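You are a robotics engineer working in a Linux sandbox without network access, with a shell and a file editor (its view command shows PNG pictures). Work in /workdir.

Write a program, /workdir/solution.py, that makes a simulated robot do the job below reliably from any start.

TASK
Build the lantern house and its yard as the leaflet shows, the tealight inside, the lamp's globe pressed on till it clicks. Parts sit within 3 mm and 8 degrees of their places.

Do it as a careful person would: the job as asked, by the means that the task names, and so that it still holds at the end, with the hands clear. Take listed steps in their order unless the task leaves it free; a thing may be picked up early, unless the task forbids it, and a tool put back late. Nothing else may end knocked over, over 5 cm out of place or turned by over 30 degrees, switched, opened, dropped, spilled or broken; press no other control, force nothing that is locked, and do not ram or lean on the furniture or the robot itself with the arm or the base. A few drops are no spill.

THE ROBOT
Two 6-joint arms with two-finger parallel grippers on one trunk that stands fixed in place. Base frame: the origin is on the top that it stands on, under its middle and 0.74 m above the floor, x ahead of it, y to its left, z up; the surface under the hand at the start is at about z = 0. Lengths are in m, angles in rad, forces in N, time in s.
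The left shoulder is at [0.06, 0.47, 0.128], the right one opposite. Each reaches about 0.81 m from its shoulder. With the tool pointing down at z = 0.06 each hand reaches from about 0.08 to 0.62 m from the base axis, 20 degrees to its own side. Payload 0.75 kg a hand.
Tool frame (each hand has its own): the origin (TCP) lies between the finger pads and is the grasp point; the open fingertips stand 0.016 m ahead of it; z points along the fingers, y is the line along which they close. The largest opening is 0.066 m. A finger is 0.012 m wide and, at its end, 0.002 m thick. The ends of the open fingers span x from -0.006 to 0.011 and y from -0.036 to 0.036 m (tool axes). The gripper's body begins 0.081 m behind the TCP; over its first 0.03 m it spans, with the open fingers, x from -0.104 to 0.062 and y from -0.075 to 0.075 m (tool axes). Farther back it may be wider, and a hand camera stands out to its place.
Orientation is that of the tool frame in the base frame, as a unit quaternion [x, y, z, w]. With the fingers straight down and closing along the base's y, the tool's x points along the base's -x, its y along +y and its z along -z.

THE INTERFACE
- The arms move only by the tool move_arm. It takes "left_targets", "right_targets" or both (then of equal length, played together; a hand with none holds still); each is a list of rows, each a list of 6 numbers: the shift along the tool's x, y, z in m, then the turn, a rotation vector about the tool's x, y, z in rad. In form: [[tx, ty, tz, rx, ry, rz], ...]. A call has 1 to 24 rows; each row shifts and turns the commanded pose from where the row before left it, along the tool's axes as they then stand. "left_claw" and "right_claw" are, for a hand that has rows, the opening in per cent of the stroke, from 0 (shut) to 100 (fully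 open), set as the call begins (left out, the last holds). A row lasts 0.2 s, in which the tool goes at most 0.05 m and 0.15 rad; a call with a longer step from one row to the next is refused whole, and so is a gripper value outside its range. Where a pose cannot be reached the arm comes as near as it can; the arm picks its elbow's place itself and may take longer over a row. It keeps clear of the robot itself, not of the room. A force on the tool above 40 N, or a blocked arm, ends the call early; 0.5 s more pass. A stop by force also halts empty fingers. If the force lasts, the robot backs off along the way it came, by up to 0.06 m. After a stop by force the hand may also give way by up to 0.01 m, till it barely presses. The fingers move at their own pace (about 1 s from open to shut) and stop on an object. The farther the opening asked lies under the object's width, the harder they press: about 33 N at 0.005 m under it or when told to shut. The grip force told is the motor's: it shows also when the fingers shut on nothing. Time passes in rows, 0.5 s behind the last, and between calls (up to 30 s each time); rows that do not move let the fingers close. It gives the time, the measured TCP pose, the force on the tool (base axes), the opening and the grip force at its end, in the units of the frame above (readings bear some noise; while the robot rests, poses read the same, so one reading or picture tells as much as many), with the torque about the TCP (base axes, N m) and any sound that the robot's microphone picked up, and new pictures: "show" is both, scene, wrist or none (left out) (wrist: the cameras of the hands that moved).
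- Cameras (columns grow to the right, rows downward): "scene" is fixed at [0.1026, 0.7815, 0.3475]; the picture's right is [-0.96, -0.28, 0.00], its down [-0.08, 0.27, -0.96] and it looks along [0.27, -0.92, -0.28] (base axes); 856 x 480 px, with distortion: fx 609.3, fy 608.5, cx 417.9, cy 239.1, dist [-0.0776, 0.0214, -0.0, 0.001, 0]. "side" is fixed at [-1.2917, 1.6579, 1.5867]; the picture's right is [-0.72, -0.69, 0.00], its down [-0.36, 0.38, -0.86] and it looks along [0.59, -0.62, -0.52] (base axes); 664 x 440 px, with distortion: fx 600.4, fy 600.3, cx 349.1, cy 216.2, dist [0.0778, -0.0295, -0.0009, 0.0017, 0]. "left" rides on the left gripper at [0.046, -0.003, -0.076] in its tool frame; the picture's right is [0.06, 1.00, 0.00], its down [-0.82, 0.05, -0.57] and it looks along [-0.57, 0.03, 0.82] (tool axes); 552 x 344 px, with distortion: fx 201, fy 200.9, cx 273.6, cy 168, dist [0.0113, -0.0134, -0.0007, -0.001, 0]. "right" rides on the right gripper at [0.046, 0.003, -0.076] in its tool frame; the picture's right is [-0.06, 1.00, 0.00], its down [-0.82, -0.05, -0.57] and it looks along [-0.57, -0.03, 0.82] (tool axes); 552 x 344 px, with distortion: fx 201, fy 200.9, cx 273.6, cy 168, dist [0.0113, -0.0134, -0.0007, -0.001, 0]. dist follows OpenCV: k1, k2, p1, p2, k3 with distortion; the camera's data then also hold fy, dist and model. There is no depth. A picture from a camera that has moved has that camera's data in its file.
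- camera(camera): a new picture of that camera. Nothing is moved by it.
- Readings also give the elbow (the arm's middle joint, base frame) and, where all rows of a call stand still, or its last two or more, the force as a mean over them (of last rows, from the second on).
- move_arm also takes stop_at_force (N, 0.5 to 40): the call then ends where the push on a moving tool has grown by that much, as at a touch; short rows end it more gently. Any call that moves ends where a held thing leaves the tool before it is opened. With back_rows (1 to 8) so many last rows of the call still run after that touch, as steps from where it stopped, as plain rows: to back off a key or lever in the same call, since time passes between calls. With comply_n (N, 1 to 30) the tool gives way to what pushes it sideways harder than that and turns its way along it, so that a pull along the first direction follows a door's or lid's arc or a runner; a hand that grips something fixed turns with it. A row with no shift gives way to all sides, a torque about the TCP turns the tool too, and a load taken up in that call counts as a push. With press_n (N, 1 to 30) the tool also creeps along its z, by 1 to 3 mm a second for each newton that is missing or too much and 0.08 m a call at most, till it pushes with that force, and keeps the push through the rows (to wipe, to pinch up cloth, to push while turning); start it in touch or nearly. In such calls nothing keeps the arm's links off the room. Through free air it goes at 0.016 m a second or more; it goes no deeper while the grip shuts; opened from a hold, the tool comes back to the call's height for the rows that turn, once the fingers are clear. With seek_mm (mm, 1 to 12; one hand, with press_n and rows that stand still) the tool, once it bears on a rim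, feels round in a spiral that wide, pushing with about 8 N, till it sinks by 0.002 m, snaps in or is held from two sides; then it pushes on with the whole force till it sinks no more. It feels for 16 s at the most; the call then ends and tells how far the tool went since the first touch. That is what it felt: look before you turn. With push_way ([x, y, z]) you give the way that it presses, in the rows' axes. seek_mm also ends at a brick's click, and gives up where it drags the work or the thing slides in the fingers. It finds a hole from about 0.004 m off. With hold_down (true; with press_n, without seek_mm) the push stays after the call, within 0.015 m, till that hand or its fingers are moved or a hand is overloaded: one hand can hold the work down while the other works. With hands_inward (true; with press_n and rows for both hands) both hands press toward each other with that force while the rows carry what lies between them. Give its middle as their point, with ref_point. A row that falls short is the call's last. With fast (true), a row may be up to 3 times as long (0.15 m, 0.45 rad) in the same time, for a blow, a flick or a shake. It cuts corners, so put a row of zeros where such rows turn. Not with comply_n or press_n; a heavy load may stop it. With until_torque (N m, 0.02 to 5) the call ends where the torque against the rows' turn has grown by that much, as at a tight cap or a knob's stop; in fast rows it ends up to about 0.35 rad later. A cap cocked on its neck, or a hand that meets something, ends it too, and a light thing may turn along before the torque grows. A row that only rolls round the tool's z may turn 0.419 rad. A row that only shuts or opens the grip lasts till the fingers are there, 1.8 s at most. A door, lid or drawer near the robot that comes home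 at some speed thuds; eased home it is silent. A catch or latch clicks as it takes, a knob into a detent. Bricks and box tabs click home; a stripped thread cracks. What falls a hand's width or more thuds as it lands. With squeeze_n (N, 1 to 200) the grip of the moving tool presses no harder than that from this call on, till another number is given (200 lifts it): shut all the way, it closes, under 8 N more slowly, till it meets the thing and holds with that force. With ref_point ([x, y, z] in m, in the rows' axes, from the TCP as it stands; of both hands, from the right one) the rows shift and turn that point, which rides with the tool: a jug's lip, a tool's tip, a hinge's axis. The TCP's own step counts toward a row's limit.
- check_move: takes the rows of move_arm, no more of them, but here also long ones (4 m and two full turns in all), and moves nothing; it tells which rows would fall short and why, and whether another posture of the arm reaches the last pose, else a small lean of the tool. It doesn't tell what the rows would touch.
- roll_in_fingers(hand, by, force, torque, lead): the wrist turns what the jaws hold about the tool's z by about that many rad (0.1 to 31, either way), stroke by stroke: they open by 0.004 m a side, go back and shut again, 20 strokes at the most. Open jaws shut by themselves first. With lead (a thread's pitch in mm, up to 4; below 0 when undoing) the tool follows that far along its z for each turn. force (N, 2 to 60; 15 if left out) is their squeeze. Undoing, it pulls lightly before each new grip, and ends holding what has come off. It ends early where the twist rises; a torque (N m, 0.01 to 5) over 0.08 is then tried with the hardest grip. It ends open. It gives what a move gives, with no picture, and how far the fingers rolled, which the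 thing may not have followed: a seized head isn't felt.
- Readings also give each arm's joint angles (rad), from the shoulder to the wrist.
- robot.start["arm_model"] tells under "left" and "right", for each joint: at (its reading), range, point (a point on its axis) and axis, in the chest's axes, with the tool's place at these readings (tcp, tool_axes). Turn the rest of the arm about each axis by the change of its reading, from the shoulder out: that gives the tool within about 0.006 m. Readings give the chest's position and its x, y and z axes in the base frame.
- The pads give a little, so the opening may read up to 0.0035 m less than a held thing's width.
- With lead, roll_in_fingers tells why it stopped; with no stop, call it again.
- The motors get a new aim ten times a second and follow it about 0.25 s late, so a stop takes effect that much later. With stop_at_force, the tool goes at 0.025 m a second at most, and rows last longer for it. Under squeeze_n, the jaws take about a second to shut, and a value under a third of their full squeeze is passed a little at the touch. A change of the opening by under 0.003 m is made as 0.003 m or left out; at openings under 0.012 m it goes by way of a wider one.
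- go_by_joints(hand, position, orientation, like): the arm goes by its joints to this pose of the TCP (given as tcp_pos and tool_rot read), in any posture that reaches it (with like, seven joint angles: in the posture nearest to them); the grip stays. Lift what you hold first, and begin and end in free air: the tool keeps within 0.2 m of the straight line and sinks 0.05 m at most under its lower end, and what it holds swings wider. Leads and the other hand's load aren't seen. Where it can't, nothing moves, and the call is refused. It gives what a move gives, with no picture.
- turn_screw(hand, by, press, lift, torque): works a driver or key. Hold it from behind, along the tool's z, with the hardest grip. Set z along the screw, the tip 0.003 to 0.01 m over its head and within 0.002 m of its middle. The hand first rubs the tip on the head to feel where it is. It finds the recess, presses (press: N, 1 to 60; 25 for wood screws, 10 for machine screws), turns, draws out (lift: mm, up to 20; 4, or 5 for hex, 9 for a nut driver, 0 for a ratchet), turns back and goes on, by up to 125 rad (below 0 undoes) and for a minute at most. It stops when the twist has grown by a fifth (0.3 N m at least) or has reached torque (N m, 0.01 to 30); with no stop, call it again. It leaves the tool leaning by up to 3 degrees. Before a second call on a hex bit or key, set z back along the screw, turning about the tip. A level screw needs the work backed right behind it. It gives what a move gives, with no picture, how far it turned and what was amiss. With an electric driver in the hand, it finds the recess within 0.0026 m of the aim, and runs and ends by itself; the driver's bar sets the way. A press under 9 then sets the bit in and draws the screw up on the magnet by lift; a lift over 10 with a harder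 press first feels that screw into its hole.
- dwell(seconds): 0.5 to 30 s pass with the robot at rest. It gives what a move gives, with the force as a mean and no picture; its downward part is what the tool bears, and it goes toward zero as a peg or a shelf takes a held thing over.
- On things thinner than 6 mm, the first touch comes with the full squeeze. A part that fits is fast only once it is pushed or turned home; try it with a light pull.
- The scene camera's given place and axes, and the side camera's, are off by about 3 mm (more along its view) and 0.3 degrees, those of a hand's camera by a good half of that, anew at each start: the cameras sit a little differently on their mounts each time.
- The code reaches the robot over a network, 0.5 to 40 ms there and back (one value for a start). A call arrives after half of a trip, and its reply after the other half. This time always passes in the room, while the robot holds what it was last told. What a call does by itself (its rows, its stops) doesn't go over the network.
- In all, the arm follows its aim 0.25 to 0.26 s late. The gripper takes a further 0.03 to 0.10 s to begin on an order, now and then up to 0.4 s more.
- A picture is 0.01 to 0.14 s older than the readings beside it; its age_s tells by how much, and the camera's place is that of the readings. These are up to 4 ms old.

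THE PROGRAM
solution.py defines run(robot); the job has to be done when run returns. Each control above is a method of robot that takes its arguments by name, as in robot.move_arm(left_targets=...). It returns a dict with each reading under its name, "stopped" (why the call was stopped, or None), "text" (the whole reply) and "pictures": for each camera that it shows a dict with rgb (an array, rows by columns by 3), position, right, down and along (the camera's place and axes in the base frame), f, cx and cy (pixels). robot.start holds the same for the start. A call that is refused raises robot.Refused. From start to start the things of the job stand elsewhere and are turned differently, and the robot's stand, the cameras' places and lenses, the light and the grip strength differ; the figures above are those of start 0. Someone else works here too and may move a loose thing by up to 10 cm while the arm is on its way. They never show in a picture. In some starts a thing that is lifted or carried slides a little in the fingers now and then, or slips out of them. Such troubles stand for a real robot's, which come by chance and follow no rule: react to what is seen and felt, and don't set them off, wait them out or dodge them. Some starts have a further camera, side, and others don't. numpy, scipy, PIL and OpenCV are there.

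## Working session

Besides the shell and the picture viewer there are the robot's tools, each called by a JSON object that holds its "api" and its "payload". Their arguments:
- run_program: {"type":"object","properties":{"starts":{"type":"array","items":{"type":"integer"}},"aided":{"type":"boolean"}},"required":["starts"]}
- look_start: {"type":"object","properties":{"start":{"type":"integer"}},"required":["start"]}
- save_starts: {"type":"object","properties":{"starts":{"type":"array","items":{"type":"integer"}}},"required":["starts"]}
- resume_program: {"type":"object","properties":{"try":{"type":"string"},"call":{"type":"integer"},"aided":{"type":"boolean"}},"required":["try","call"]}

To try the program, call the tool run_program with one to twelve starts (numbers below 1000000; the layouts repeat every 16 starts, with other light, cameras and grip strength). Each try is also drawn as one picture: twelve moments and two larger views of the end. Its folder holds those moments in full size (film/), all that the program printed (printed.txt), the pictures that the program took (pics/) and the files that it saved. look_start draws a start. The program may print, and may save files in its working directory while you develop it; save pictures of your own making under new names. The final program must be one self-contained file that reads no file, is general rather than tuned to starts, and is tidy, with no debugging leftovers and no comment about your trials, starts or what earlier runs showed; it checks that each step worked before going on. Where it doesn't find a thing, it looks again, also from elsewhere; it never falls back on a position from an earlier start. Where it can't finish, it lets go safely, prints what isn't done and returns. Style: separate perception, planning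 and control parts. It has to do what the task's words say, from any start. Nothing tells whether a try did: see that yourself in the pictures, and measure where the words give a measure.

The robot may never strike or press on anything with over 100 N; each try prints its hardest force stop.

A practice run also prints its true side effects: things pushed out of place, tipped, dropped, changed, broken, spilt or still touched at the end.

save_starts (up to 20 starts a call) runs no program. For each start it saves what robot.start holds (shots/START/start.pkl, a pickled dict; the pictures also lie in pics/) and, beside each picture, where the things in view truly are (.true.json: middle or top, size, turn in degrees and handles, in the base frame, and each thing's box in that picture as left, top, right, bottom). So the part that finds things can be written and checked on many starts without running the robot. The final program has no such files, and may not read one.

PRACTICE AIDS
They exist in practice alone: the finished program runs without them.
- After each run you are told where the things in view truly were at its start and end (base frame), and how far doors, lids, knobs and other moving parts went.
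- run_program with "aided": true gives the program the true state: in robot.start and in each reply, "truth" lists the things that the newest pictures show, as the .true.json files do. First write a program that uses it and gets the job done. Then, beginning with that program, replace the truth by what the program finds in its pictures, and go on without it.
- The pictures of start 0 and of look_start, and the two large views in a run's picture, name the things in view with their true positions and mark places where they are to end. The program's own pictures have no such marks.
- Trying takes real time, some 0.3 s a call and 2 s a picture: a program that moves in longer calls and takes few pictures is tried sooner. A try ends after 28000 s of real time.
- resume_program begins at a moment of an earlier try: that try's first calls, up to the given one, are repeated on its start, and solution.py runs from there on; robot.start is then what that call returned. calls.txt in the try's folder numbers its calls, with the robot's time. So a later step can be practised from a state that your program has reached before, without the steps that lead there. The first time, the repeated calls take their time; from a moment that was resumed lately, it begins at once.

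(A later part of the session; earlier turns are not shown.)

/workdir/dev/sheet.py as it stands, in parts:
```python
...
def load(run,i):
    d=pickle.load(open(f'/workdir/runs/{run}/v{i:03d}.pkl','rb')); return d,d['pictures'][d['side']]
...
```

```bash
cd /workdir; cat dev/xlib.py dev/devlog.py dev/vw.py dev/t4.py dev/t3.py dev/viz.py dev/t1.py; cat solution.py
```

```text
from p9_control import *
from devlog import *
np.set_printoptions(suppress=True,precision=2,linewidth=200)
class Rig:
    def __init__(s,robot,calib=True):
        s.robot=Logged(robot); s.w=w=World(robot.start)
        for side in SIDES: w.view(side,robot.start['pictures'][side])
        s.p=Planner(w); s.T=Transfers(w,s.p); s.arms={side:Arm(s.robot,w,s.p,side) for side in SIDES}; s.nv=0
    def block_roof(s):
        s.p.ground[140:190,200:420]=np.maximum(s.p.ground[140:190,200:420],75)
    def park(s,side):
        h=s.w.hands[side]; sg=1 if side=='left' else -1
        q=np.array([-sg*0.55,0.0,1.25,0,1.6,0.0]); s.arms[side].go(q)
    def look(s,side,tag=''):
        v=s.arms[side].look(); v.tag=tag
        pickle.dump((v.picture,v.frame,{p.name:p.pose for p in s.w.parts},{k:(h.tool,h.opening) for k,h in s.w.hands.items()},tag),open(f'w{s.nv:03d}.pkl','wb'))
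        print('  view',s.nv,side,tag,'match %.2f n %d'%(v.match,v.count),vec(v.moved)); s.nv+=1
        return v
    def observe(s,side,target,dist=(150,220),way=None,tag='',wt=3):
        qs=s.p.viewpoints(side,np.array(target,float),dist,lambda ways,d: d/200+(0 if way is None else wt*np.linalg.norm(ways-unit(way),axis=1)))
        for q in qs[:4]:
            try: s.arms[side].go(q); break
            except Trouble as e: print(e)
        else: print('no viewpoint',len(qs))
        return s.look(side,tag)
    def go(s,side,q,opening=None,without=()):
        if s.p.mover(side,opening).apart(q)<30: s.park(SIDES[side=='left'])
        s.arms[side].go(q,opening,without)
    def err(s,side,tool,point=PINCH):
        h=s.w.hands[side].tool
        return np.r_[apply(h,point)-apply(tool,point),Rotation.from_matrix(h[:3,:3]@tool[:3,:3].T).as_rotvec()]
    def say(s,side,tag,tool,point=PINCH):
        a=s.arms[side]; h=a.hand
        print('  %-8s'%tag,'err',vec(s.err(side,tool,point)),'dq',(1000*(h.q-h.solve(tool))).round(1),'lag',(1000*(a.aim-h.q)).round(1),'F',h.force,'w %.1f'%h.opening,a.reply['stopped'] or '',*[e for e in extra(a.reply) if 'sound' in e or 'heard' in e])
    def settle(s,side,tool,n=3,point=PINCH):
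        a=s.arms[side]
        for i in range(n):
            a.nudge(a.hand.solve(tool)); s.say(side,'settle',tool,point)
    def choose(s,side,part):
        g=GRIPS[part.kind]; c=s.T.taking(side,part)+s.T.setting(side,part,g.tools,g.widths)[0]+g.costs
        return int(c.argmin())
    def pick(s,side,part,i,lift=None):
        g=GRIPS[part.kind]; a=s.arms[side]; h=a.hand; op=min(66,g.widths[i]+2*g.spare)
        tool=part.place@g.tools[i]; up=part.place[2,3]+part.kind.box[1,2]+14-apply(tool,PINCH)[2]+6
        s.go(side,h.solve(raised(tool,up)),op); s.say(side,'hover',raised(tool,up))
        v=s.look(side,'hover '+part.name)
        a.line(tool); s.say(side,'down',tool)
        a.grip(0); s.say(side,'shut',tool)
        ih=inverse(h.tool)@part.place; print('  in hand vs plan',vec(to_vector(g.tools[i]@ih)))
        ih[1,3]=0; part.hand,part.in_hand=h,pose(ih[:3,3],inverse(g.tools[i])[:3,:3])
        top=raised(tool,lift or up+10); a.line(top); s.say(side,'lift',top)
    def refit(s,part,views,spread=None):
        f=fit_part(views,part,part.pose,spread_of((3,1,3),(2,4,2)) if spread is None else spread,search=True)
        print('  fit',part.name,'match %.2f n %d'%(f.match,f.count),vec(to_vector(f.motion)),'sd',vec(np.sqrt(np.diag(f.spread))))
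        return f
    def show(s,side,part,point,ways,dist=112):
        other=SIDES[side=='left']; A,B=s.arms[side],s.arms[other]
        for way in ways:
            way=unit(way); spot=unit((0,-0.35,1)); best=[]
            for a in range(0,360,45):
                across=unit(np.cross(way,(0.13,0.21,0.9))); across=apply(turn(way,a),across); right=unit(np.cross(Y,spot))
                cam=pose(np.array(point)+way*dist,np.c_[across,np.cross(-way,across),-way]@np.array([right,np.cross(spot,right),spot]))
                rel=part.in_hand@cam@inverse(B.hand.calibration.mount)
                b=hand_balls(66); gap=gap_between(hand_balls(A.hand.opening),with_radius(apply(rel,b[:,:3]),b[:,3]))
                d=np.linalg.norm(apply(rel,hand_points(66))[:,None]-apply(part.in_hand,part.kind.points)[None],axis=2).min()
                if gap<12 or d<9: continue
                m=s.T.meetings(side,other,rel,4000)
                if len(m): best.append((s.p.mover(side).travel(A.hand.q,m[0][0])+s.p.mover(side).travel(B.hand.q,m[0][1]),m[0],gap,rel))
            if not best: print('no show',way); continue
            _,(qa,qb),gap,rel=min(best,key=lambda x:x[0])
            try:
                s.park(other); A.go(qa); T=A.hand.tool@rel; B.go(B.hand.solve(T@shift(z=-35)),66); B.line(T)
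            except Trouble as e: print(e,extra(A.reply),extra(B.reply)); continue
            print('  gap %.0f'%gap,extra(B.reply)); s.look(other,'show '+part.name)
            B.line(T@shift(z=-35))
        s.park(other)
    def put_back(s,side,part,place):
        a=s.arms[side]; h=a.hand; tool=place@inverse(part.in_hand)
        s.go(side,h.solve(raised(tool,35))); a.line(raised(tool,1)); a.grip(h.opening+12); part.hand=None; part.place=place; a.line(raised(tool,60))
    def start(s):
        s.block_roof(); s.park('right')
        s.observe('left',(-60,250,30),way=(-1,0,1.5)); s.observe('left',(-20,80,30),way=(-1,1,1))
        s.park('left')
        s.observe('right',(-60,-250,30),way=(-1,0,1.5)); s.observe('right',(-20,-40,30),way=(-1,-1,1))
    def choose_take(s,side,part):
        g=GRIPS[part.kind]; return int((s.T.taking(side,part)+g.costs).argmin())
    def truth(s,name):
        t=[x for x in s.robot.start['truth'] if name in x['name']][0]; return t
import pickle,time,os,numpy as np
class Logged:
    """records every call and reply"""
    def __init__(s,robot):
        s.robot,s.start,s.Refused=robot,robot.start,robot.Refused; s.n=0; s.f=open('log.pkl','wb'); s.t0=time.time(); s.dump('start',{},robot.start); s.note=None
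    def dump(s,name,kw,r): pickle.dump((name,kw,r,time.time()-s.t0),s.f); s.f.flush()
    def mark(s,tag,**kw): s.dump('mark',dict(tag=tag,**kw),None)
    def __getattr__(s,name):
        if name.startswith('__'): raise AttributeError(name)
        def call(**kw):
            r=getattr(s.robot,name)(**kw); s.n+=1; s.last=r; s.dump(name,kw,r); return r
        return call
def read_log(run):
    f=open(f'/workdir/runs/{run}/log.pkl','rb')
    while True:
        try: yield pickle.load(f)
        except EOFError: return
def extra(r): return [l for l in r['text'].split('\n') if not l.startswith(('t:','left_','right_','chest','left joints','right joints'))]
def vec(v): return np.round(np.r_[v[:3],np.degrees(v[3:])],2).tolist()
from xlib import *
from viz import *
def wv(run,i):
    pic,frame,poses,hands,tag=pickle.load(open(f'/workdir/runs/{run}/w{i:03d}.pkl','rb')); return pic,frame,poses,hands,tag
KINDS={p.name:p.kind for p in leaflet()}
def full_scene(frame,poses,hands):
    sc={n:(s,frame) for n,s in FIXTURES.items()}
    sc.update({n:(KINDS[n].shape,frame@p) for n,p in poses.items() if p is not None})
    for k,(t,o) in hands.items(): sc.update(finger_scene(k,frame@t,o))
    return sc
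from vw import *
def view_of(run,i):
    pic,fr,poses,hands,tag=wv(run,i); n=tag[5:]
    sc={k:(s,inverse(fr)@p) for k,(s,p) in full_scene(fr,poses,hands).items()}
    v=View(pic,fr,sc); part=Part(n,KINDS[n],None)
    return v,part,poses[n]
def fitted(run,i,spread=spread_of(1.5,1.5)):
    v,part,pl=view_of(run,i); f=fit_part([v],part,pl,spread,search=True); print(run,i,part.name,round(f.match,2),f.count,vec(to_vector(f.motion))); return v,f.pose
if __name__=='__main__':
    ims=[]
    for run,i,half in (('010_start0',11,2),('010_start2',9,2),('010_start7',10,2)):
        v,pl=fitted(run,i); s=np.sign(inverse(v.frame@pl)[1,3])
        ims.append(rectify(v.picture,v.frame,pl@shift(y=half*s),(-30,30),(-6,42),10,1.2,5))
    v,pl=fitted('010_start2',5); e=inverse(v.frame@pl)[:3,3]
    ims.append(rectify(v.picture,v.frame,pl@turn(Z,np.degrees(np.arctan2(e[1],e[0]))+90),(-15,15),(-3,21),20,1.4,2))
    v,pl=fitted('010_start7',5)
    ims.append(rectify(v.picture,v.frame,pl@turn(X,-90),(-60,60),(-48,48),5,1.0,10))
    v,pl=fitted('010_start0',5,spread_of(1.5,3))
    ims.append(rectify(v.picture,v.frame,pl@shift(z=-8.7)@turn(X,-90),(-15,15),(-12,12),20,1.0,2))
    sheet(ims,3,'../v/a.png')
from vw import *
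import sys
def crop(run,i,size=130,s=3,pt=None,gain=1.25,over=False):
    pic,fr,poses,hands,tag=wv(run,i); n=tag[5:]
    c=apply(fr@poses[n],KINDS[n].middle if pt is None else pt); u=pic.pixels(c[:2]/c[2])
    cr=(u[0]-size/2,u[1]-size/2,u[0]+size/2,u[1]+size/2)
    return label(overlay(pic,full_scene(fr,poses,hands),[n] if over else [],s,cr,gain=gain),f'{run[-1]}:{i} {n}')
if __name__=='__main__':
    ims=[crop('010_start0',i,70,5.5,(0,0,0)) for i in (5,6)]+[crop('010_start0',i,110,3.5,(0,0,0)) for i in (8,9)]
    ims+=[crop('010_start0',i,110,3.5,(0,0,8)) for i in (11,12,13)]+[crop('010_start2',5,70,5.5,(0,0,8))]
    ims+=[crop('010_start2',i,110,3.5,(0,0,8)) for i in (9,10,11)]+[crop('010_start8',5,70,5.5,(0,0,3))]
    sheet(ims,4,'../v/a.png')
    ims=[crop('010_start7',i,220,1.75,(0,0,10)) for i in (5,6,7,8)]+[crop('010_start7',i,110,3.5,(0,0,12)) for i in (10,11,12)]+[crop('010_start8',6,70,5.5,(0,0,3))]+[crop('010_start8',i,110,3.5,(15,0,5)) for i in (8,9,10)]
    sheet(ims,4,'../v/b.png')
from p3_vision import *
from sheet import load, sheet
def overlay(pic,scene,names=None,s=2,crop=None,allv=True,col=(0,255,255),gain=1.0):
    im=np.clip(255*(pic.rgb[...,::-1]/255)**(1/gain),0,255).astype(np.uint8)
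    if crop is None: crop=(0,0,pic.width,pic.height)
    x0,y0,x1,y1=crop
    M=np.array([[s,0,-x0*s],[0,s,-y0*s]],float)
    im=cv2.warpAffine(im,M,(round((x1-x0)*s),round((y1-y0)*s)),flags=cv2.INTER_CUBIC)
    for n in (names if names is not None else scene):
        sh,pl=scene[n]
        sight=inverse(pl)[:3,3]-sh.points
        a=np.einsum("ij,ij->i",sight,sh.normal_a)>0; b=np.einsum("ij,ij->i",sight,sh.normal_b)>0
        bend=np.einsum("ij,ij->i",sh.normal_a,sh.normal_b)
        pts=apply(pl,sh.points[(a!=b)|(a&b&((bend<0.85)|(bend>0.9999)))]); pts=pts[pic.holds(pts,0)]
        if not len(pts): continue
        fl=pts[:,:2]/pts[:,2:]
        fl=fl[cast(scene,fl)[0]>pts[:,2]-1]
        for u in (pic.pixels(fl)-(x0,y0))*s:
            cv2.circle(im,(int(round(u[0])),int(round(u[1]))),1 if s>=5 else 0,col,-1)
    return im
def label(im,t):
    cv2.putText(im,str(t),(3,15),0,0.55,(0,255,255),2); return im
def rectify(pic,W,frame,ur,vr,s=8,gain=1.0,grid=10):
    """frame: pose whose x is u (right), z is v (up)"""
    us=np.arange(ur[0],ur[1],1/s); vs=np.arange(vr[1],vr[0],-1/s)
    U,V=np.meshgrid(us,vs); pts=apply(W@frame,np.stack([U,0*U,V],-1))
    at=pic.pixels(pts[...,:2]/pts[...,2:]).astype(np.float32)
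    im=cv2.remap(pic.rgb,at,None,cv2.INTER_CUBIC); im=np.clip(255*(np.clip(im,0,255)/255)**(1/gain),0,255).astype(np.uint8)[...,::-1].copy()
    if grid:
        for u in np.arange(np.ceil(ur[0]/grid)*grid,ur[1],grid):
            c=int((u-ur[0])*s); im[::6,c]=(255,255,0); cv2.putText(im,'%d'%u,(c+2,im.shape[0]-4),0,0.4,(0,255,255))
        for v in np.arange(np.floor(vr[1]/grid)*grid,vr[0],-grid):
            r=int((vr[1]-v)*s); im[r,::6]=(255,255,0); cv2.putText(im,'%d'%v,(0,r-2),0,0.4,(0,255,255))
    return im
from p9_control import *
from devlog import *
import sys
for k in map(int,sys.argv[1:]):
    st=pickle.load(open(f'../shots/{k}/start.pkl','rb')); w=World(st)
    for s in SIDES: w.view(s,st['pictures'][s])
    p=Planner(w); T=Transfers(w,p); print('start',k)
    for part in w.parts:
        g=GRIPS[part.kind]; t=time.time(); out=[]
        for s in SIDES:
            a=T.taking(s,part) if part.place is not None else np.zeros(len(g.tools))
            b,goals=T.setting(s,part,g.tools,g.widths); c=a+b+g.costs; i=c.argmin()
            tl=goals[i]@g.tools[i]
            out.append('%s take %.1f set %.1f both %.1f'%(s[0],a.min(),(b+g.costs).min(),c[i])+(' at %s tilt %.0f cam %s'%(apply(g.tools[i],PINCH).round(),angle_between(tl[:3,2],-Z),'low' if tl[2,0]<0 else 'up') if np.isfinite(c[i]) else ''))
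        print(part.name,len(g.tools),*out,'%.1fs'%(time.time()-t),sep=' | ')
        part.place=part.goal
import sys; sys.path.insert(0,'/workdir/dev')
from xlib import *
def run(robot):
    r=Rig(robot); w=r.w
    tr={}
    for t in robot.start['truth']: tr[t['name']]=t
    def at(name,half):
        t=tr[name]; return shift(*(np.array(t['centre'])*1000-(422,-34,half)))@turn(Z,t['yaw'])
    w.part('roof').place=at('snowy roof',33); w.part('tealight').place=at('battery tealight',17.5)
    k={129:0,257:2,223:7,250:8}[round(tr['snowy roof']['centre'][0]*1000)]
    r.block_roof=lambda:None
    if k==0: w.part('globe').place=shift(279-422,-413+34,9+8.7)
    if k==8: w.part('chimney').place=shift(125-422,3+34,0)
    r.start()
    flat=[(0,1,-0.15),(1,0.1,-0.15),(0.3,0.5,-1)]
    jobs={0:[('globe','right',(0,0,-5),[(0,0.1,-1),(0.7,0.1,-0.7)]),('tealight','right',(0,0,0),[(1,0.1,-0.1),(0.3,0.3,-1)]),('fence 1','left',(0,0,0),flat)],
          2:[('lamp post','right',(0,0,3),[(1,0.1,0),(0,1,0)]),('tabbed fir half 1','right',(0,0,0),flat)],
          7:[('roof','right',(0,0,0),[(0.1,0.1,-1),(1,0.1,-0.6),(0.1,1,-0.7),(1,1,-1)]),('pointed fir half 1','right',(0,0,10),flat)],
          8:[('chimney','right',(0,0,0),[(0.1,0,-1),(0.7,0,-0.7)]),('wall 3','left',(20,0,0),flat)]}[k]
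    for n,(name,side,pt,ways) in enumerate(jobs):
        part=w.part(name); print(name); home=part.place.copy()
        try:
            i=r.choose_take(side,part); r.pick(side,part,i,lift=50)
            r.show(side,part,pt,ways,130 if name=='roof' else 112)
            if name in('roof','globe','tealight','chimney'): r.put_back(side,part,home)
            else:
                pl=shift(-150,(60 if side=='left' else -110)+70*n,25)@home@pose(-home[:3,3]@home[:3,:3]); r.put_back(side,part,pl)
                r.observe(side,pl[:3,3],way=(0,0,1),tag='lying'); part.place=None
            r.park(side)
        except Trouble as e: print('TROUBLE',e)
```

View /workdir/start0/pics/000_scene.png

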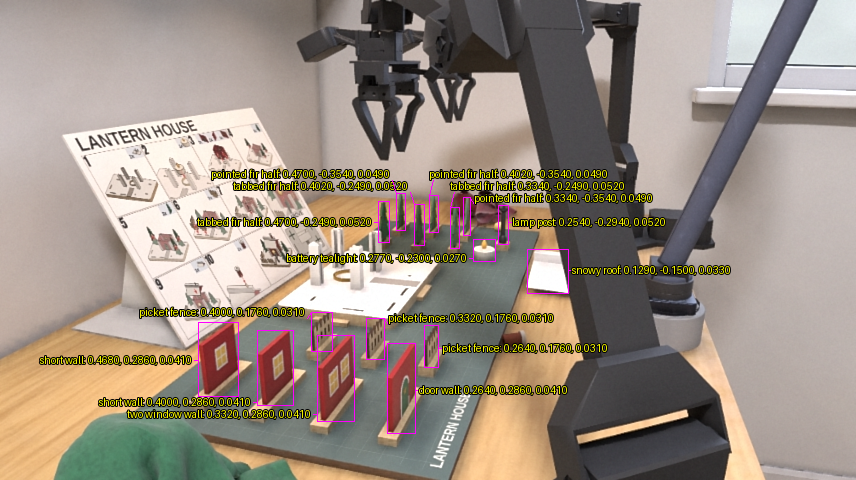

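View /workdir/start0/pics/000_side.png

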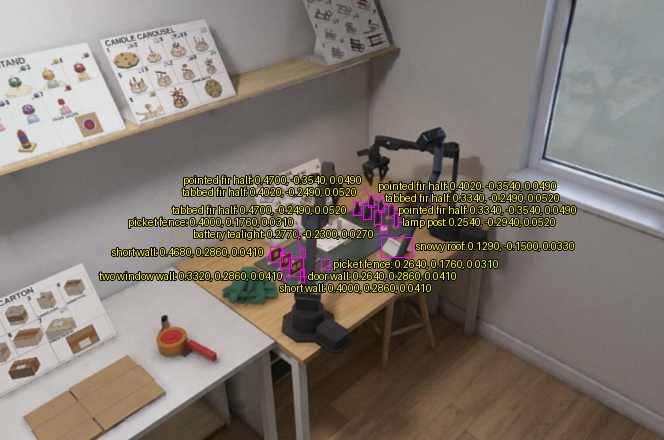

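```bash
cd /workdir; ls runs; ls runs/005*| head -30; cat dev/sheet.py; ls shots/0 shots/0/pics; python - <<'E'
import json,glob
for k in range(16):
    names={}
    for f in glob.glob(f'/workdir/shots/{k}/pics/*.true.json'):
        d=json.load(open(f))
        for t in (d if isinstance(d,list) else d.get('things',d)):
            if not any(s in t['name'] for s in ('wall','fir','fence','lamp post')): names[t['name']]={a:b for a,b in t.items() if a not in('name','box')}
    print(k,names)
E
```

```text
002_start0
003_start0
004_start0
005_start8
006_start8
007_start0
007_start1
008_start0
008_start1
009_start0
009_start1
009_start2
009_start4
010_start0
010_start2
010_start7
010_start8
calls.txt
film
film.png
fric.pkl
pics
printed.txt
solution.py
v000.pkl
v001.pkl
v002.pkl
v003.pkl
v004.pkl
v005.pkl
v006.pkl
v007.pkl
v008.pkl
v009.pkl
v010.pkl
v011.pkl
v012.pkl
v013.pkl
v014.pkl
v015.pkl
v016.pkl
v017.pkl
v018.pkl
v019.pkl
v020.pkl
v021.pkl
v022.pkl
import sys,pickle,cv2,numpy as np
def load(run,i):
    d=pickle.load(open(f'/workdir/runs/{run}/v{i:03d}.pkl','rb')); return d,d['pictures'][d['side']]
def sheet(ims,cols,out,s=1):
    ims=[cv2.resize(i,None,fx=s,fy=s,interpolation=cv2.INTER_CUBIC) if s!=1 else i for i in ims]
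    while len(ims)%cols: ims.append(np.zeros_like(ims[0]))
    cv2.imwrite(out,np.vstack([np.hstack(ims[i:i+cols]) for i in range(0,len(ims),cols)]))
if __name__=='__main__':
    run=sys.argv[1]; ids=eval(sys.argv[2]); cols=int(sys.argv[3]); s=float(sys.argv[4]); crop=eval(sys.argv[5]) if len(sys.argv)>5 else (0,0,552,344)
    ims=[]
    for i in ids:
        d,p=load(run,i); im=p['rgb'][crop[1]:crop[3],crop[0]:crop[2],::-1].copy()
        im=cv2.resize(im,None,fx=s,fy=s,interpolation=cv2.INTER_CUBIC)
        cv2.putText(im,str(i),(3,15),0,0.6,(0,255,255),2); ims.append(im)
    sheet(ims,cols,'/workdir/v/a.png')
shots/0:
pics
start.pkl

shots/0/pics:
000_left.json
000_left.png
000_left.true.json
000_right.json
000_right.png
000_right.true.json
000_scene.json
000_scene.png
000_scene.true.json
000_side.json
000_side.png
000_side.true.json
0 {'battery tealight': {'centre': [0.277, -0.23, 0.027], 'size': [0.038, 0.038, 0.035], 'yaw': -68.0, 'tilt': 0, 'foot_top_z': [0.009, 0.044]}, 'snowy roof': {'centre': [0.129, -0.15, 0.033], 'size': [0.108, 0.094, 0.066], 'yaw': 173.0, 'tilt': 0, 'foot_top_z': [0.0, 0.066]}}
1 {'battery tealight': {'centre': [0.225, -0.2, 0.027], 'size': [0.038, 0.038, 0.035], 'yaw': -103.0, 'tilt': 0, 'foot_top_z': [0.009, 0.044]}, 'snowy roof': {'centre': [0.175, 0.017, 0.039], 'size': [0.108, 0.094, 0.066], 'yaw': 160.0, 'tilt': 9, 'foot_top_z': [-0.004, 0.081]}}
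2 {'battery tealight': {'centre': [0.12, -0.183, 0.018], 'size': [0.038, 0.038, 0.035], 'yaw': 74.0, 'tilt': 0, 'foot_top_z': [0.0, 0.035]}, 'snowy roof': {'centre': [0.257, -0.028, 0.042], 'size': [0.108, 0.094, 0.066], 'yaw': 70.0, 'tilt': 0, 'foot_top_z': [0.009, 0.075]}}
3 {'battery tealight': {'centre': [0.031, -0.14, 0.018], 'size': [0.038, 0.038, 0.035], 'yaw': 52.0, 'tilt': 0, 'foot_top_z': [0.0, 0.035]}, 'snowy roof': {'centre': [0.183, 0.095, 0.042], 'size': [0.108, 0.094, 0.066], 'yaw': 16.0, 'tilt': 0, 'foot_top_z': [0.009, 0.075]}}
4 {'battery tealight': {'centre': [0.061, -0.21, 0.018], 'size': [0.038, 0.038, 0.035], 'yaw': 71.0, 'tilt': 0, 'foot_top_z': [0.0, 0.035]}, 'snowy roof': {'centre': [0.117, 0.062, 0.038], 'size': [0.108, 0.094, 0.066], 'yaw': -76.0, 'tilt': 8, 'foot_top_z': [-0.004, 0.079]}}
5 {'battery tealight': {'centre': [0.155, -0.2, 0.027], 'size': [0.038, 0.038, 0.035], 'yaw': -162.0, 'tilt': 0, 'foot_top_z': [0.009, 0.044]}, 'snowy roof': {'centre': [0.15, 0.043, 0.042], 'size': [0.108, 0.094, 0.066], 'yaw': 131.0, 'tilt': 0, 'foot_top_z': [0.009, 0.075]}}
6 {'battery tealight': {'centre': [0.211, -0.22, 0.027], 'size': [0.038, 0.038, 0.035], 'yaw': -66.0, 'tilt': 0, 'foot_top_z': [0.009, 0.044]}, 'snowy roof': {'centre': [0.185, -0.018, 0.04], 'size': [0.108, 0.094, 0.066], 'yaw': 169.0, 'tilt': 11, 'foot_top_z': [-0.004, 0.084]}}
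7 {'battery tealight': {'centre': [0.276, -0.24, 0.027], 'size': [0.038, 0.038, 0.035], 'yaw': -108.0, 'tilt': 0, 'foot_top_z': [0.009, 0.044]}, 'snowy roof': {'centre': [0.223, -0.017, 0.042], 'size': [0.108, 0.094, 0.066], 'yaw': -86.0, 'tilt': 0, 'foot_top_z': [0.009, 0.075]}}
8 {'battery tealight': {'centre': [0.225, -0.197, 0.027], 'size': [0.038, 0.038, 0.035], 'yaw': 50.0, 'tilt': 0, 'foot_top_z': [0.009, 0.044]}, 'snowy roof': {'centre': [0.25, 0.042, 0.042], 'size': [0.108, 0.094, 0.066], 'yaw': 47.0, 'tilt': 0, 'foot_top_z': [0.009, 0.075]}}
9 {'battery tealight': {'centre': [0.268, -0.219, 0.027], 'size': [0.038, 0.038, 0.035], 'yaw': -77.0, 'tilt': 0, 'foot_top_z': [0.009, 0.044]}, 'snowy roof': {'centre': [0.241, 0.016, 0.042], 'size': [0.108, 0.094, 0.066], 'yaw': -17.0, 'tilt': 0, 'foot_top_z': [0.009, 0.075]}}
10 {'battery tealight': {'centre': [0.217, -0.206, 0.027], 'size': [0.038, 0.038, 0.035], 'yaw': -117.0, 'tilt': 0, 'foot_top_z': [0.009, 0.044]}, 'snowy roof': {'centre': [0.192, 0.07, 0.041], 'size': [0.108, 0.094, 0.066], 'yaw': -29.0, 'tilt': 13, 'foot_top_z': [-0.006, 0.089]}}
11 {'battery tealight': {'centre': [0.139, -0.189, 0.024], 'size': [0.038, 0.038, 0.035], 'yaw': -63.0, 'tilt': 27, 'foot_top_z': [-0.004, 0.051]}, 'snowy roof': {'centre': [0.197, 0.022, 0.042], 'size': [0.108, 0.094, 0.066], 'yaw': 93.0, 'tilt': 0, 'foot_top_z': [0.009, 0.075]}}
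12 {'battery tealight': {'centre': [0.28, -0.177, 0.027], 'size': [0.038, 0.038, 0.035], 'yaw': -26.0, 'tilt': 0, 'foot_top_z': [0.009, 0.044]}, 'snowy roof': {'centre': [0.166, -0.108, 0.038], 'size': [0.108, 0.094, 0.066], 'yaw': 179.0, 'tilt': 8, 'foot_top_z': [-0.003, 0.078]}}
13 {'battery tealight': {'centre': [0.27, -0.189, 0.027], 'size': [0.038, 0.038, 0.035], 'yaw': 152.0, 'tilt': 0, 'foot_top_z': [0.009, 0.044]}, 'snowy roof': {'centre': [0.175, -0.065, 0.039], 'size': [0.108, 0.094, 0.066], 'yaw': -137.0, 'tilt': 9, 'foot_top_z': [-0.005, 0.082]}}
14 {'battery tealight': {'centre': [0.189, -0.287, 0.023], 'size': [0.038, 0.038, 0.035], 'yaw': 85.0, 'tilt': 25, 'foot_top_z': [-0.001, 0.048]}, 'snowy roof': {'centre': [0.167, 0.002, 0.038], 'size': [0.108, 0.094, 0.066], 'yaw': 58.0, 'tilt': 8, 'foot_top_z': [-0.004, 0.08]}}
15 {'battery tealight': {'centre': [0.241, -0.28, 0.027], 'size': [0.038, 0.038, 0.035], 'yaw': -112.0, 'tilt': 0, 'foot_top_z': [0.009, 0.044]}, 'snowy roof': {'centre': [0.237, -0.021, 0.042], 'size': [0.108, 0.094, 0.066], 'yaw': 111.0, 'tilt': 0, 'foot_top_z': [0.009, 0.075]}}
```

```bash
cd /workdir; cat runs/009_start1/solution.py; grep -v "^  view" runs/009_start1/printed.txt | cut -c1-200 | head -60
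```

```text
import sys; sys.path.insert(0,'/workdir/dev')
from xlib import *
def run(robot):
    r=Rig(robot); w=r.w; L,R=r.arms['left'],r.arms['right']; r.block_roof()
    r.park('right')
    r.observe('left',(-60,250,30),way=(-1,0,1.5)); r.observe('left',(-20,80,30),way=(-1,1,1))
    part=w.part('fence 2'); g=GRIPS[part.kind]
    i=r.choose('left',part); r.pick('left',part,i,lift=45)
    h=L.hand; foot=part.in_hand[:3,3]
    c,goals=r.T.setting('left',part,inverse(part.in_hand)[None],g.widths[[i]]); goal=goals[0]
    tool=goal@inverse(part.in_hand)
    r.go('left',h.solve(raised(tool,g.rise+30)))
    L.line(raised(tool,g.rise+12))
    v1=r.look('left','held')
    r.observe('right',(-20,-40,30),way=(-1,-1,1))
    v2=r.observe('right',apply(goal,(0,0,g.rise+12)),(110,160),way=(-1,-0.5,0.6),tag='side')
    f=r.refit(part,[v1,v2]); part.in_hand=inverse(h.tool)@f.pose
    foot=part.in_hand[:3,3]; tool=goal@inverse(part.in_hand)
    def approach(T,bias):
        B=pose(apply(T,foot))@from_vector(bias)@pose(-apply(T,foot))@T
        q1=h.solve(B); q0=h.solve(raised(B,12))+np.array([6,0,0,0,0,0])/1000
        L.follow([q0,q1],15)
    H=raised(tool,g.rise+3); bias=np.zeros(6)
    for k in range(7):
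        approach(H,bias); r.say('left','ilc',H,foot)
        if k not in (4,5): bias-=r.err('left',H,foot)
    down=lambda: [float(x) for x in (inverse(h.tool)[:3,:3]@-Z)]
    def resync(T):
        tl=h.chain.forward(h.solve(T))
        rep=r.robot.go_by_joints(hand='left',position=[float(x) for x in tl[:3,3]/1000],orientation=[float(x) for x in Rotation.from_matrix(tl[:3,:3]).as_quat()],like=L.reply['left_joint angles'])
        w.read(rep); L.commanded=tl; L.aim=h.chain.solve(tl); print(extra(rep),rep['t']); r.say('left','joints',T,foot)
    for off in ((0,0),(1.5,0),(-3,0),(0,2),(2,-2)):
        print('offset',off)
        approach(shift(*off)@H,bias); r.say('left','over',H,foot); t0=L.reply['t']
        L.send([L.aim]*3,press_n=8,seek_mm=5,push_way=down()); print(extra(L.reply),L.reply['t']-t0); r.say('left','seek',tool,foot)
        v2=r.look('right','in'); f=r.refit(part,[v2]); print('  seen off goal',vec(to_vector(inverse(goal)@f.pose)))
        L.commanded=h.reading; L.aim=h.q
        T=raised(h.tool,25); L.line(T); r.say('left','up',T,foot)
        resync(raised(tool,30))
        L.line(raised(tool,22)); r.say('left','after',raised(tool,22),foot)
  hover    err [-0.89, -1.57, 0.76, -0.06, 0.09, -0.14] dq [-3.2  0.9 -4.2 -2.1  3.5  0.3] lag [ 5.4 13.2 -5.1 -1.7  1.6  4.2] F [-3.8  3.6  0.3] w 12.3 
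  down     err [0.29, -1.18, -0.17, -0.35, -0.12, -0.04] dq [-0.2 -0.5  0.8 -2.1 -6.4  1. ] lag [ 1.4 14.5  5.3  6.2 -1.7 -5.1] F [ 0.4 -0.6  4.5] w 12.3 
  shut     err [0.54, -0.36, -1.22, -0.11, -0.19, -0.21] dq [-0.4  1.2  2.5  2.1 -7.4  1.6] lag [ 1.6 12.7  3.7  1.9 -0.7 -5.7] F [-0.4  0.5  5.2] w 3.2 
  in hand vs plan [0.41, 0.63, 1.22, 0.19, -0.11, 0.21]
  lift     err [-0.03, -0.79, 1.36, -0.17, 0.04, -0.02] dq [-0.1 -1.1 -3.5 -2.5  2.6  1.4] lag [ -0.5 -19.8  -4.6  -1.5   1.5   2.6] F [ 0.3  0.5 -6.7] w 3.2 
no viewpoint 0
  fit fence 2 match 0.91 n 262 [-1.01, 0.21, -0.38, 0.14, -0.2, 0.1] sd [0.14, 0.04, 0.14, 0.13, 0.42, 0.09]
  ilc      err [1.09, -0.01, -1.04, 0.02, 0.11, 0.01] dq [ 2.3  4.6 -4.7 -1.6  1.6  2.5] lag [-5.3  9.4 10.7  0.2 -9.6  1.5] F [-0.4  0.9  2.7] w 3.2 
  ilc      err [-0.81, -0.87, 0.6, -0.07, -0.15, -0.14] dq [-2.8 -1.5  0.9  1.6 -1.9 -0.5] lag [-2.6 11.   9.8 -1.4 -7.7  2. ] F [ 1.1 -2.5  4.2] w 3.2 
  ilc      err [-0.58, 0.11, 0.66, 0.02, 0.1, 0.01] dq [-0.2 -1.  -0.4 -1.3  2.7 -0.3] lag [ -2.3  12.   10.2  -0.1 -10.4   2.3] F [ 1.3 -1.7  3.8] w 3.2 
  ilc      err [0.27, -0.11, -0.39, 0.17, -0.23, 0.03] dq [-2.   1.5 -1.6  5.4  0.2 -3.6] lag [ -0.4  10.5  11.8  -5.5 -10.6   5.9] F [ 1.5 -0.8  3.4] w 3.2 
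  ilc      err [0.33, -0.66, -0.35, -0.06, 0.18, -0.08] dq [ 1.4  4.2 -6.2 -3.7  3.   3.3] lag [ -1.8   6.4  18.   -2.  -13.6   2.6] F [0.1 0.9 2.7] w 3.2 
  ilc      err [0.2, -1.05, 0.08, -0.31, -0.05, 0.17] dq [ 0.1 -0.9  2.  -2.2 -6.2 -1.9] lag [-0.5 11.5  9.8 -3.4 -4.4  7.8] F [ 1.5 -1.8  3.9] w 3.2 
  ilc      err [0.11, -0.7, -0.84, -0.39, 0.04, 0.07] dq [  1.4  -1.8   6.8  -4.8 -10.3   1.8] lag [-1.7 12.3  5.1 -0.8 -0.3  4.1] F [ 2.5 -1.4  2.5] w 3.2 
offset (0, 0)
  over     err [1.44, 0.02, 1.36, 0.19, 0.1, 0.03] dq [  2.1   5.5 -14.8   0.5  13.    0.6] lag [ -3.9   6.8  19.9  -1.2 -13.4   3.5] F [ 2.  -2.6  4. ] w 3.2 
['the left tool went since the first touch: [0.0006, -0.0033, -0.0057]', 'stopped in row 3 (left hand): it sank and bears again, or is held from two sides; the commanded pose is now the measured one']
  seek     err [1.35, -3.87, 4.64, 0.01, 0.44, 0.05] dq [  0.8  15.9 -44.6  -5.8  33.1  -1. ] lag [0. 0. 0. 0. 0. 0.] F [-1.9  2.1  1.3] w 3.4 stopped in row 3 (left hand): it sank and bears again, or
  fit fence 2 match 0.92 n 134 [-0.89, -0.49, 5.08, -1.08, -4.93, 0.11] sd [1.18, 0.39, 0.43, 0.26, 0.47, 0.2]
  seen off goal [4.78, 0.41, 9.91, -1.51, -4.91, 0.25]
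  up       err [0.82, -0.18, 1.62, 0.1, -0.3, -0.12] dq [-1.2  0.3 -6.1  5.4  4.4 -0.2] lag [  0.3 -30.5  -1.9  -2.3  -0.4  -3.8] F [-0.5 -0.1 -5.7] w 3.2 
[] 69.3
  joints   err [-1.08, 1.55, -9.26, 1.08, 0.64, 0.07] dq [-0.6 20.1 -6.1  1.4  7.8 -2.7] lag [  0.6 -20.    6.1  -1.4  -7.8   2.7] F [ 4.4 -6.   3.4] w 3.2 
  after    err [-1.38, 1.1, -9.77, 0.67, 0.58, 0.16] dq [-0.1 15.5  4.4 -2.  -4.7 -2.3] lag [  0.4 -45.3   1.6  -1.8  -3.3   6.3] F [  9.6 -13.6   0. ] w 3.2 
offset (1.5, 0)
  over     err [0.57, 1.79, -9.66, 0.75, 0.51, -0.05] dq [ 3.  18.6 -1.8 -0.6 -0.7  3.9] lag [-2.4 -2.9  0.8 -0.3  3.2  2.4] F [  8.  -11.2  10.3] w 3.4 
['the left tool went since the first touch: [-0.0008, -0.0001, -0.005]', 'stopped in row 3 (left hand): it sank and bears again, or is held from two sides; the commanded pose is now the measured one']
  seek     err [-0.43, 0.55, -0.66, -0.63, 0.11, -0.86] dq [  4.1  -8.3  18.4 -10.9 -16.6  23.2] lag [0. 0. 0. 0. 0. 0.] F [-0.8  2.2  1.4] w 3.4 stopped in row 3 (left hand): it sank and bears again,
  fit fence 2 match 0.89 n 93 [-2.45, 0.38, 5.55, -1.66, 11.41, 0.71] sd [1.17, 0.41, 1.22, 0.64, 1.86, 0.3]
  seen off goal [-7.11, -0.46, 5.34, -1.69, 10.79, -0.16]
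  up       err [0.49, -1.66, 1.36, -0.05, 0.2, 0.18] dq [  0.4   6.8 -16.5  -3.   10.7  -3.1] lag [ -1.1 -36.4   8.5   4.8  -6.7  -0.9] F [ 0.3  0.  -6.3] w 3.4 
[] 89.2
  joints   err [-0.44, 2.46, -6.17, 0.52, 0.4, -0.09] dq [ 2.4  6.   9.3 -1.3 -3.6  4.4] lag [-2.4 -6.  -9.3  1.3  3.6 -4.4] F [-4.8  7.2 -0.2] w 3.4 
  after    err [-0.52, 0.64, -0.74, 0.27, 0.16, -0.1] dq [-0.2  2.6 -2.5  0.2  5.5  1.1] lag [ -2.8 -14.7   8.5   1.6 -13.5  -5.1] F [ 3.4 -3.1  3. ] w 3.4 
offset (-3, 0)
  over     err [-3.16, 4.86, -8.24, 1.07, 0.5, -0.06] dq [-1.1  3.1 20.9  3.  -3.7 -0.6] lag [-5.4  2.6 -3.9 -3.3 -2.2  0.2] F [ 4.4 -4.2 12.8] w 3.4 
['the left tool went since the first touch: [0.0037, -0.0024, -0.0074]', 'stopped in row 3 (left hand): it sank and bears again, or is held from two sides; the commanded pose is now the measured one']
  seek     err [0.41, 1.71, -1.28, 0.27, 0.52, -0.43] dq [ 5.   5.2 -5.6 -6.3 10.2 13.4] lag [0. 0. 0. 0. 0. 0.] F [ 2.2 -3.   3.5] w 3.4 stopped in row 3 (left hand): it sank and bears again, or is h
  fit fence 2 match 0.92 n 94 [-3.14, 0.33, 5.67, -2.77, 9.01, 0.45] sd [1.25, 0.45, 1.3, 0.74, 2.11, 0.34]
  seen off goal [-8.11, -0.18, 4.81, -3.25, 9.29, -0.02]
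  up       err [0.72, -0.4, 2.4, -0.23, -0.28, 0.03] dq [-0.2 -4.6  0.5  2.  -2.  -1. ] lag [ -0.6 -25.3  -8.5   1.2   6.   -3. ] F [ 0.8 -0.6 -5.4] w 3.4 
[] 102.3
  joints   err [0.84, 1.27, -3.46, 0.27, 0.17, 0.1] dq [ 2.5  5.2  1.9  0.1 -1.5  0.8] lag [-2.5 -5.2 -1.9 -0.1  1.5 -0.8] F [ 1.9 -0.1  3.4] w 3.4 
  after    err [-0.89, 1.27, -3.83, 0.34, 0.09, 0.04] dq [-1.   2.1  8.6  2.1 -5.  -1.8] lag [-2.  -5.4 -2.6 -3.2 -3.   3.6] F [ 1.5 -0.4  3.5] w 3.4 
offset (0, 2)
  over     err [-0.54, 5.94, -10.29, 0.92, 0.69, 0.08] dq [ 6.   6.6 21.7 -1.9 -8.   5.5] lag [-5.6 -1.  -4.6  0.8  2.6  1.2] F [ 2.  -1.7  5.1] w 3.4 
['the left tool went since the first touch: [0.0023, -0.0033, -0.0065]'] 17.69999999999999
  seek     err [1.08, 2.53, -7.0, 1.05, 1.85, -1.21] dq [ 12.8  33.7 -38.5 -19.6  41.   35.5] lag [-12.6 -40.6  30.3  19.5  -8.7 -31.8] F [-20.6  22.   14.5] w 3.4 
  fit fence 2 match 0.60 n 57 [-4.28, -0.47, 5.76, -8.65, 13.4, 0.8] sd [1.52, 0.66, 1.57, 1.2, 2.65, 0.81]
  seen off goal [-11.49, -2.04, -0.26, -10.35, 14.56, -0.55]
  up       err [1.11, -1.66, -8.92, 0.34, 0.29, 0.21] dq [  0.4  22.9 -11.6  -0.7  -3.7  -2.9] lag [ -1.  -53.3   3.7   2.3   7.7  -1.1] F [-13.   10.   -4.1] w 3.4 
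[] 126.5
  joints   err [-1.36, 4.38, -26.02, 2.16, 1.7, 0.03] dq [ 4.5 48.5 -1.7 -4.4  1.3  4.4] lag [ -4.5 -48.5   1.7   4.4  -1.3  -4.4] F [ 10.1 -14.4  -0.9] w 3.4 
  after    err [-1.06, 2.47, -11.62, 1.24, 0.32, -0.07] dq [-2.2 18.6  4.2  7.5 -1.9 -2.4] lag [ -0.8 -48.5   1.8  -3.6  -6.1  -1.6] F [ 5.9 -7.6 -3.4] w 3.4 
offset (2, -2)
  over     err [1.26, 2.35, -11.78, 1.25, 0.83, -0.05] dq [  4.6  30.  -15.8  -0.3  12.3   4.6] lag [-5.3 -6.3  0.6 -0.3 -3.6 -0. ] F [ 1.8 -1.3  4. ] w 3.4 
['the left tool went since the first touch: [-0.0014, 0.0009, -0.0009]'] 17.700000000000017
  seek     err [0.14, 2.18, -8.08, 0.23, -0.25, 0.19] dq [ -0.3   1.8  24.1   6.1 -25.4  -3.6] lag [ -0.6   9.3 -64.7  -5.7  71.8   5.2] F [ 7.6 -7.2 16.6] w 3.4 
  fit fence 2 match 0.48 n 49 [-3.08, -0.36, 5.52, -7.61, 10.35, 0.52] sd [1.65, 0.66, 1.43, 1.2, 2.72, 0.8]
  seen off goal [-8.88, -3.08, -2.04, -7.37, 10.4, 0.73]
```

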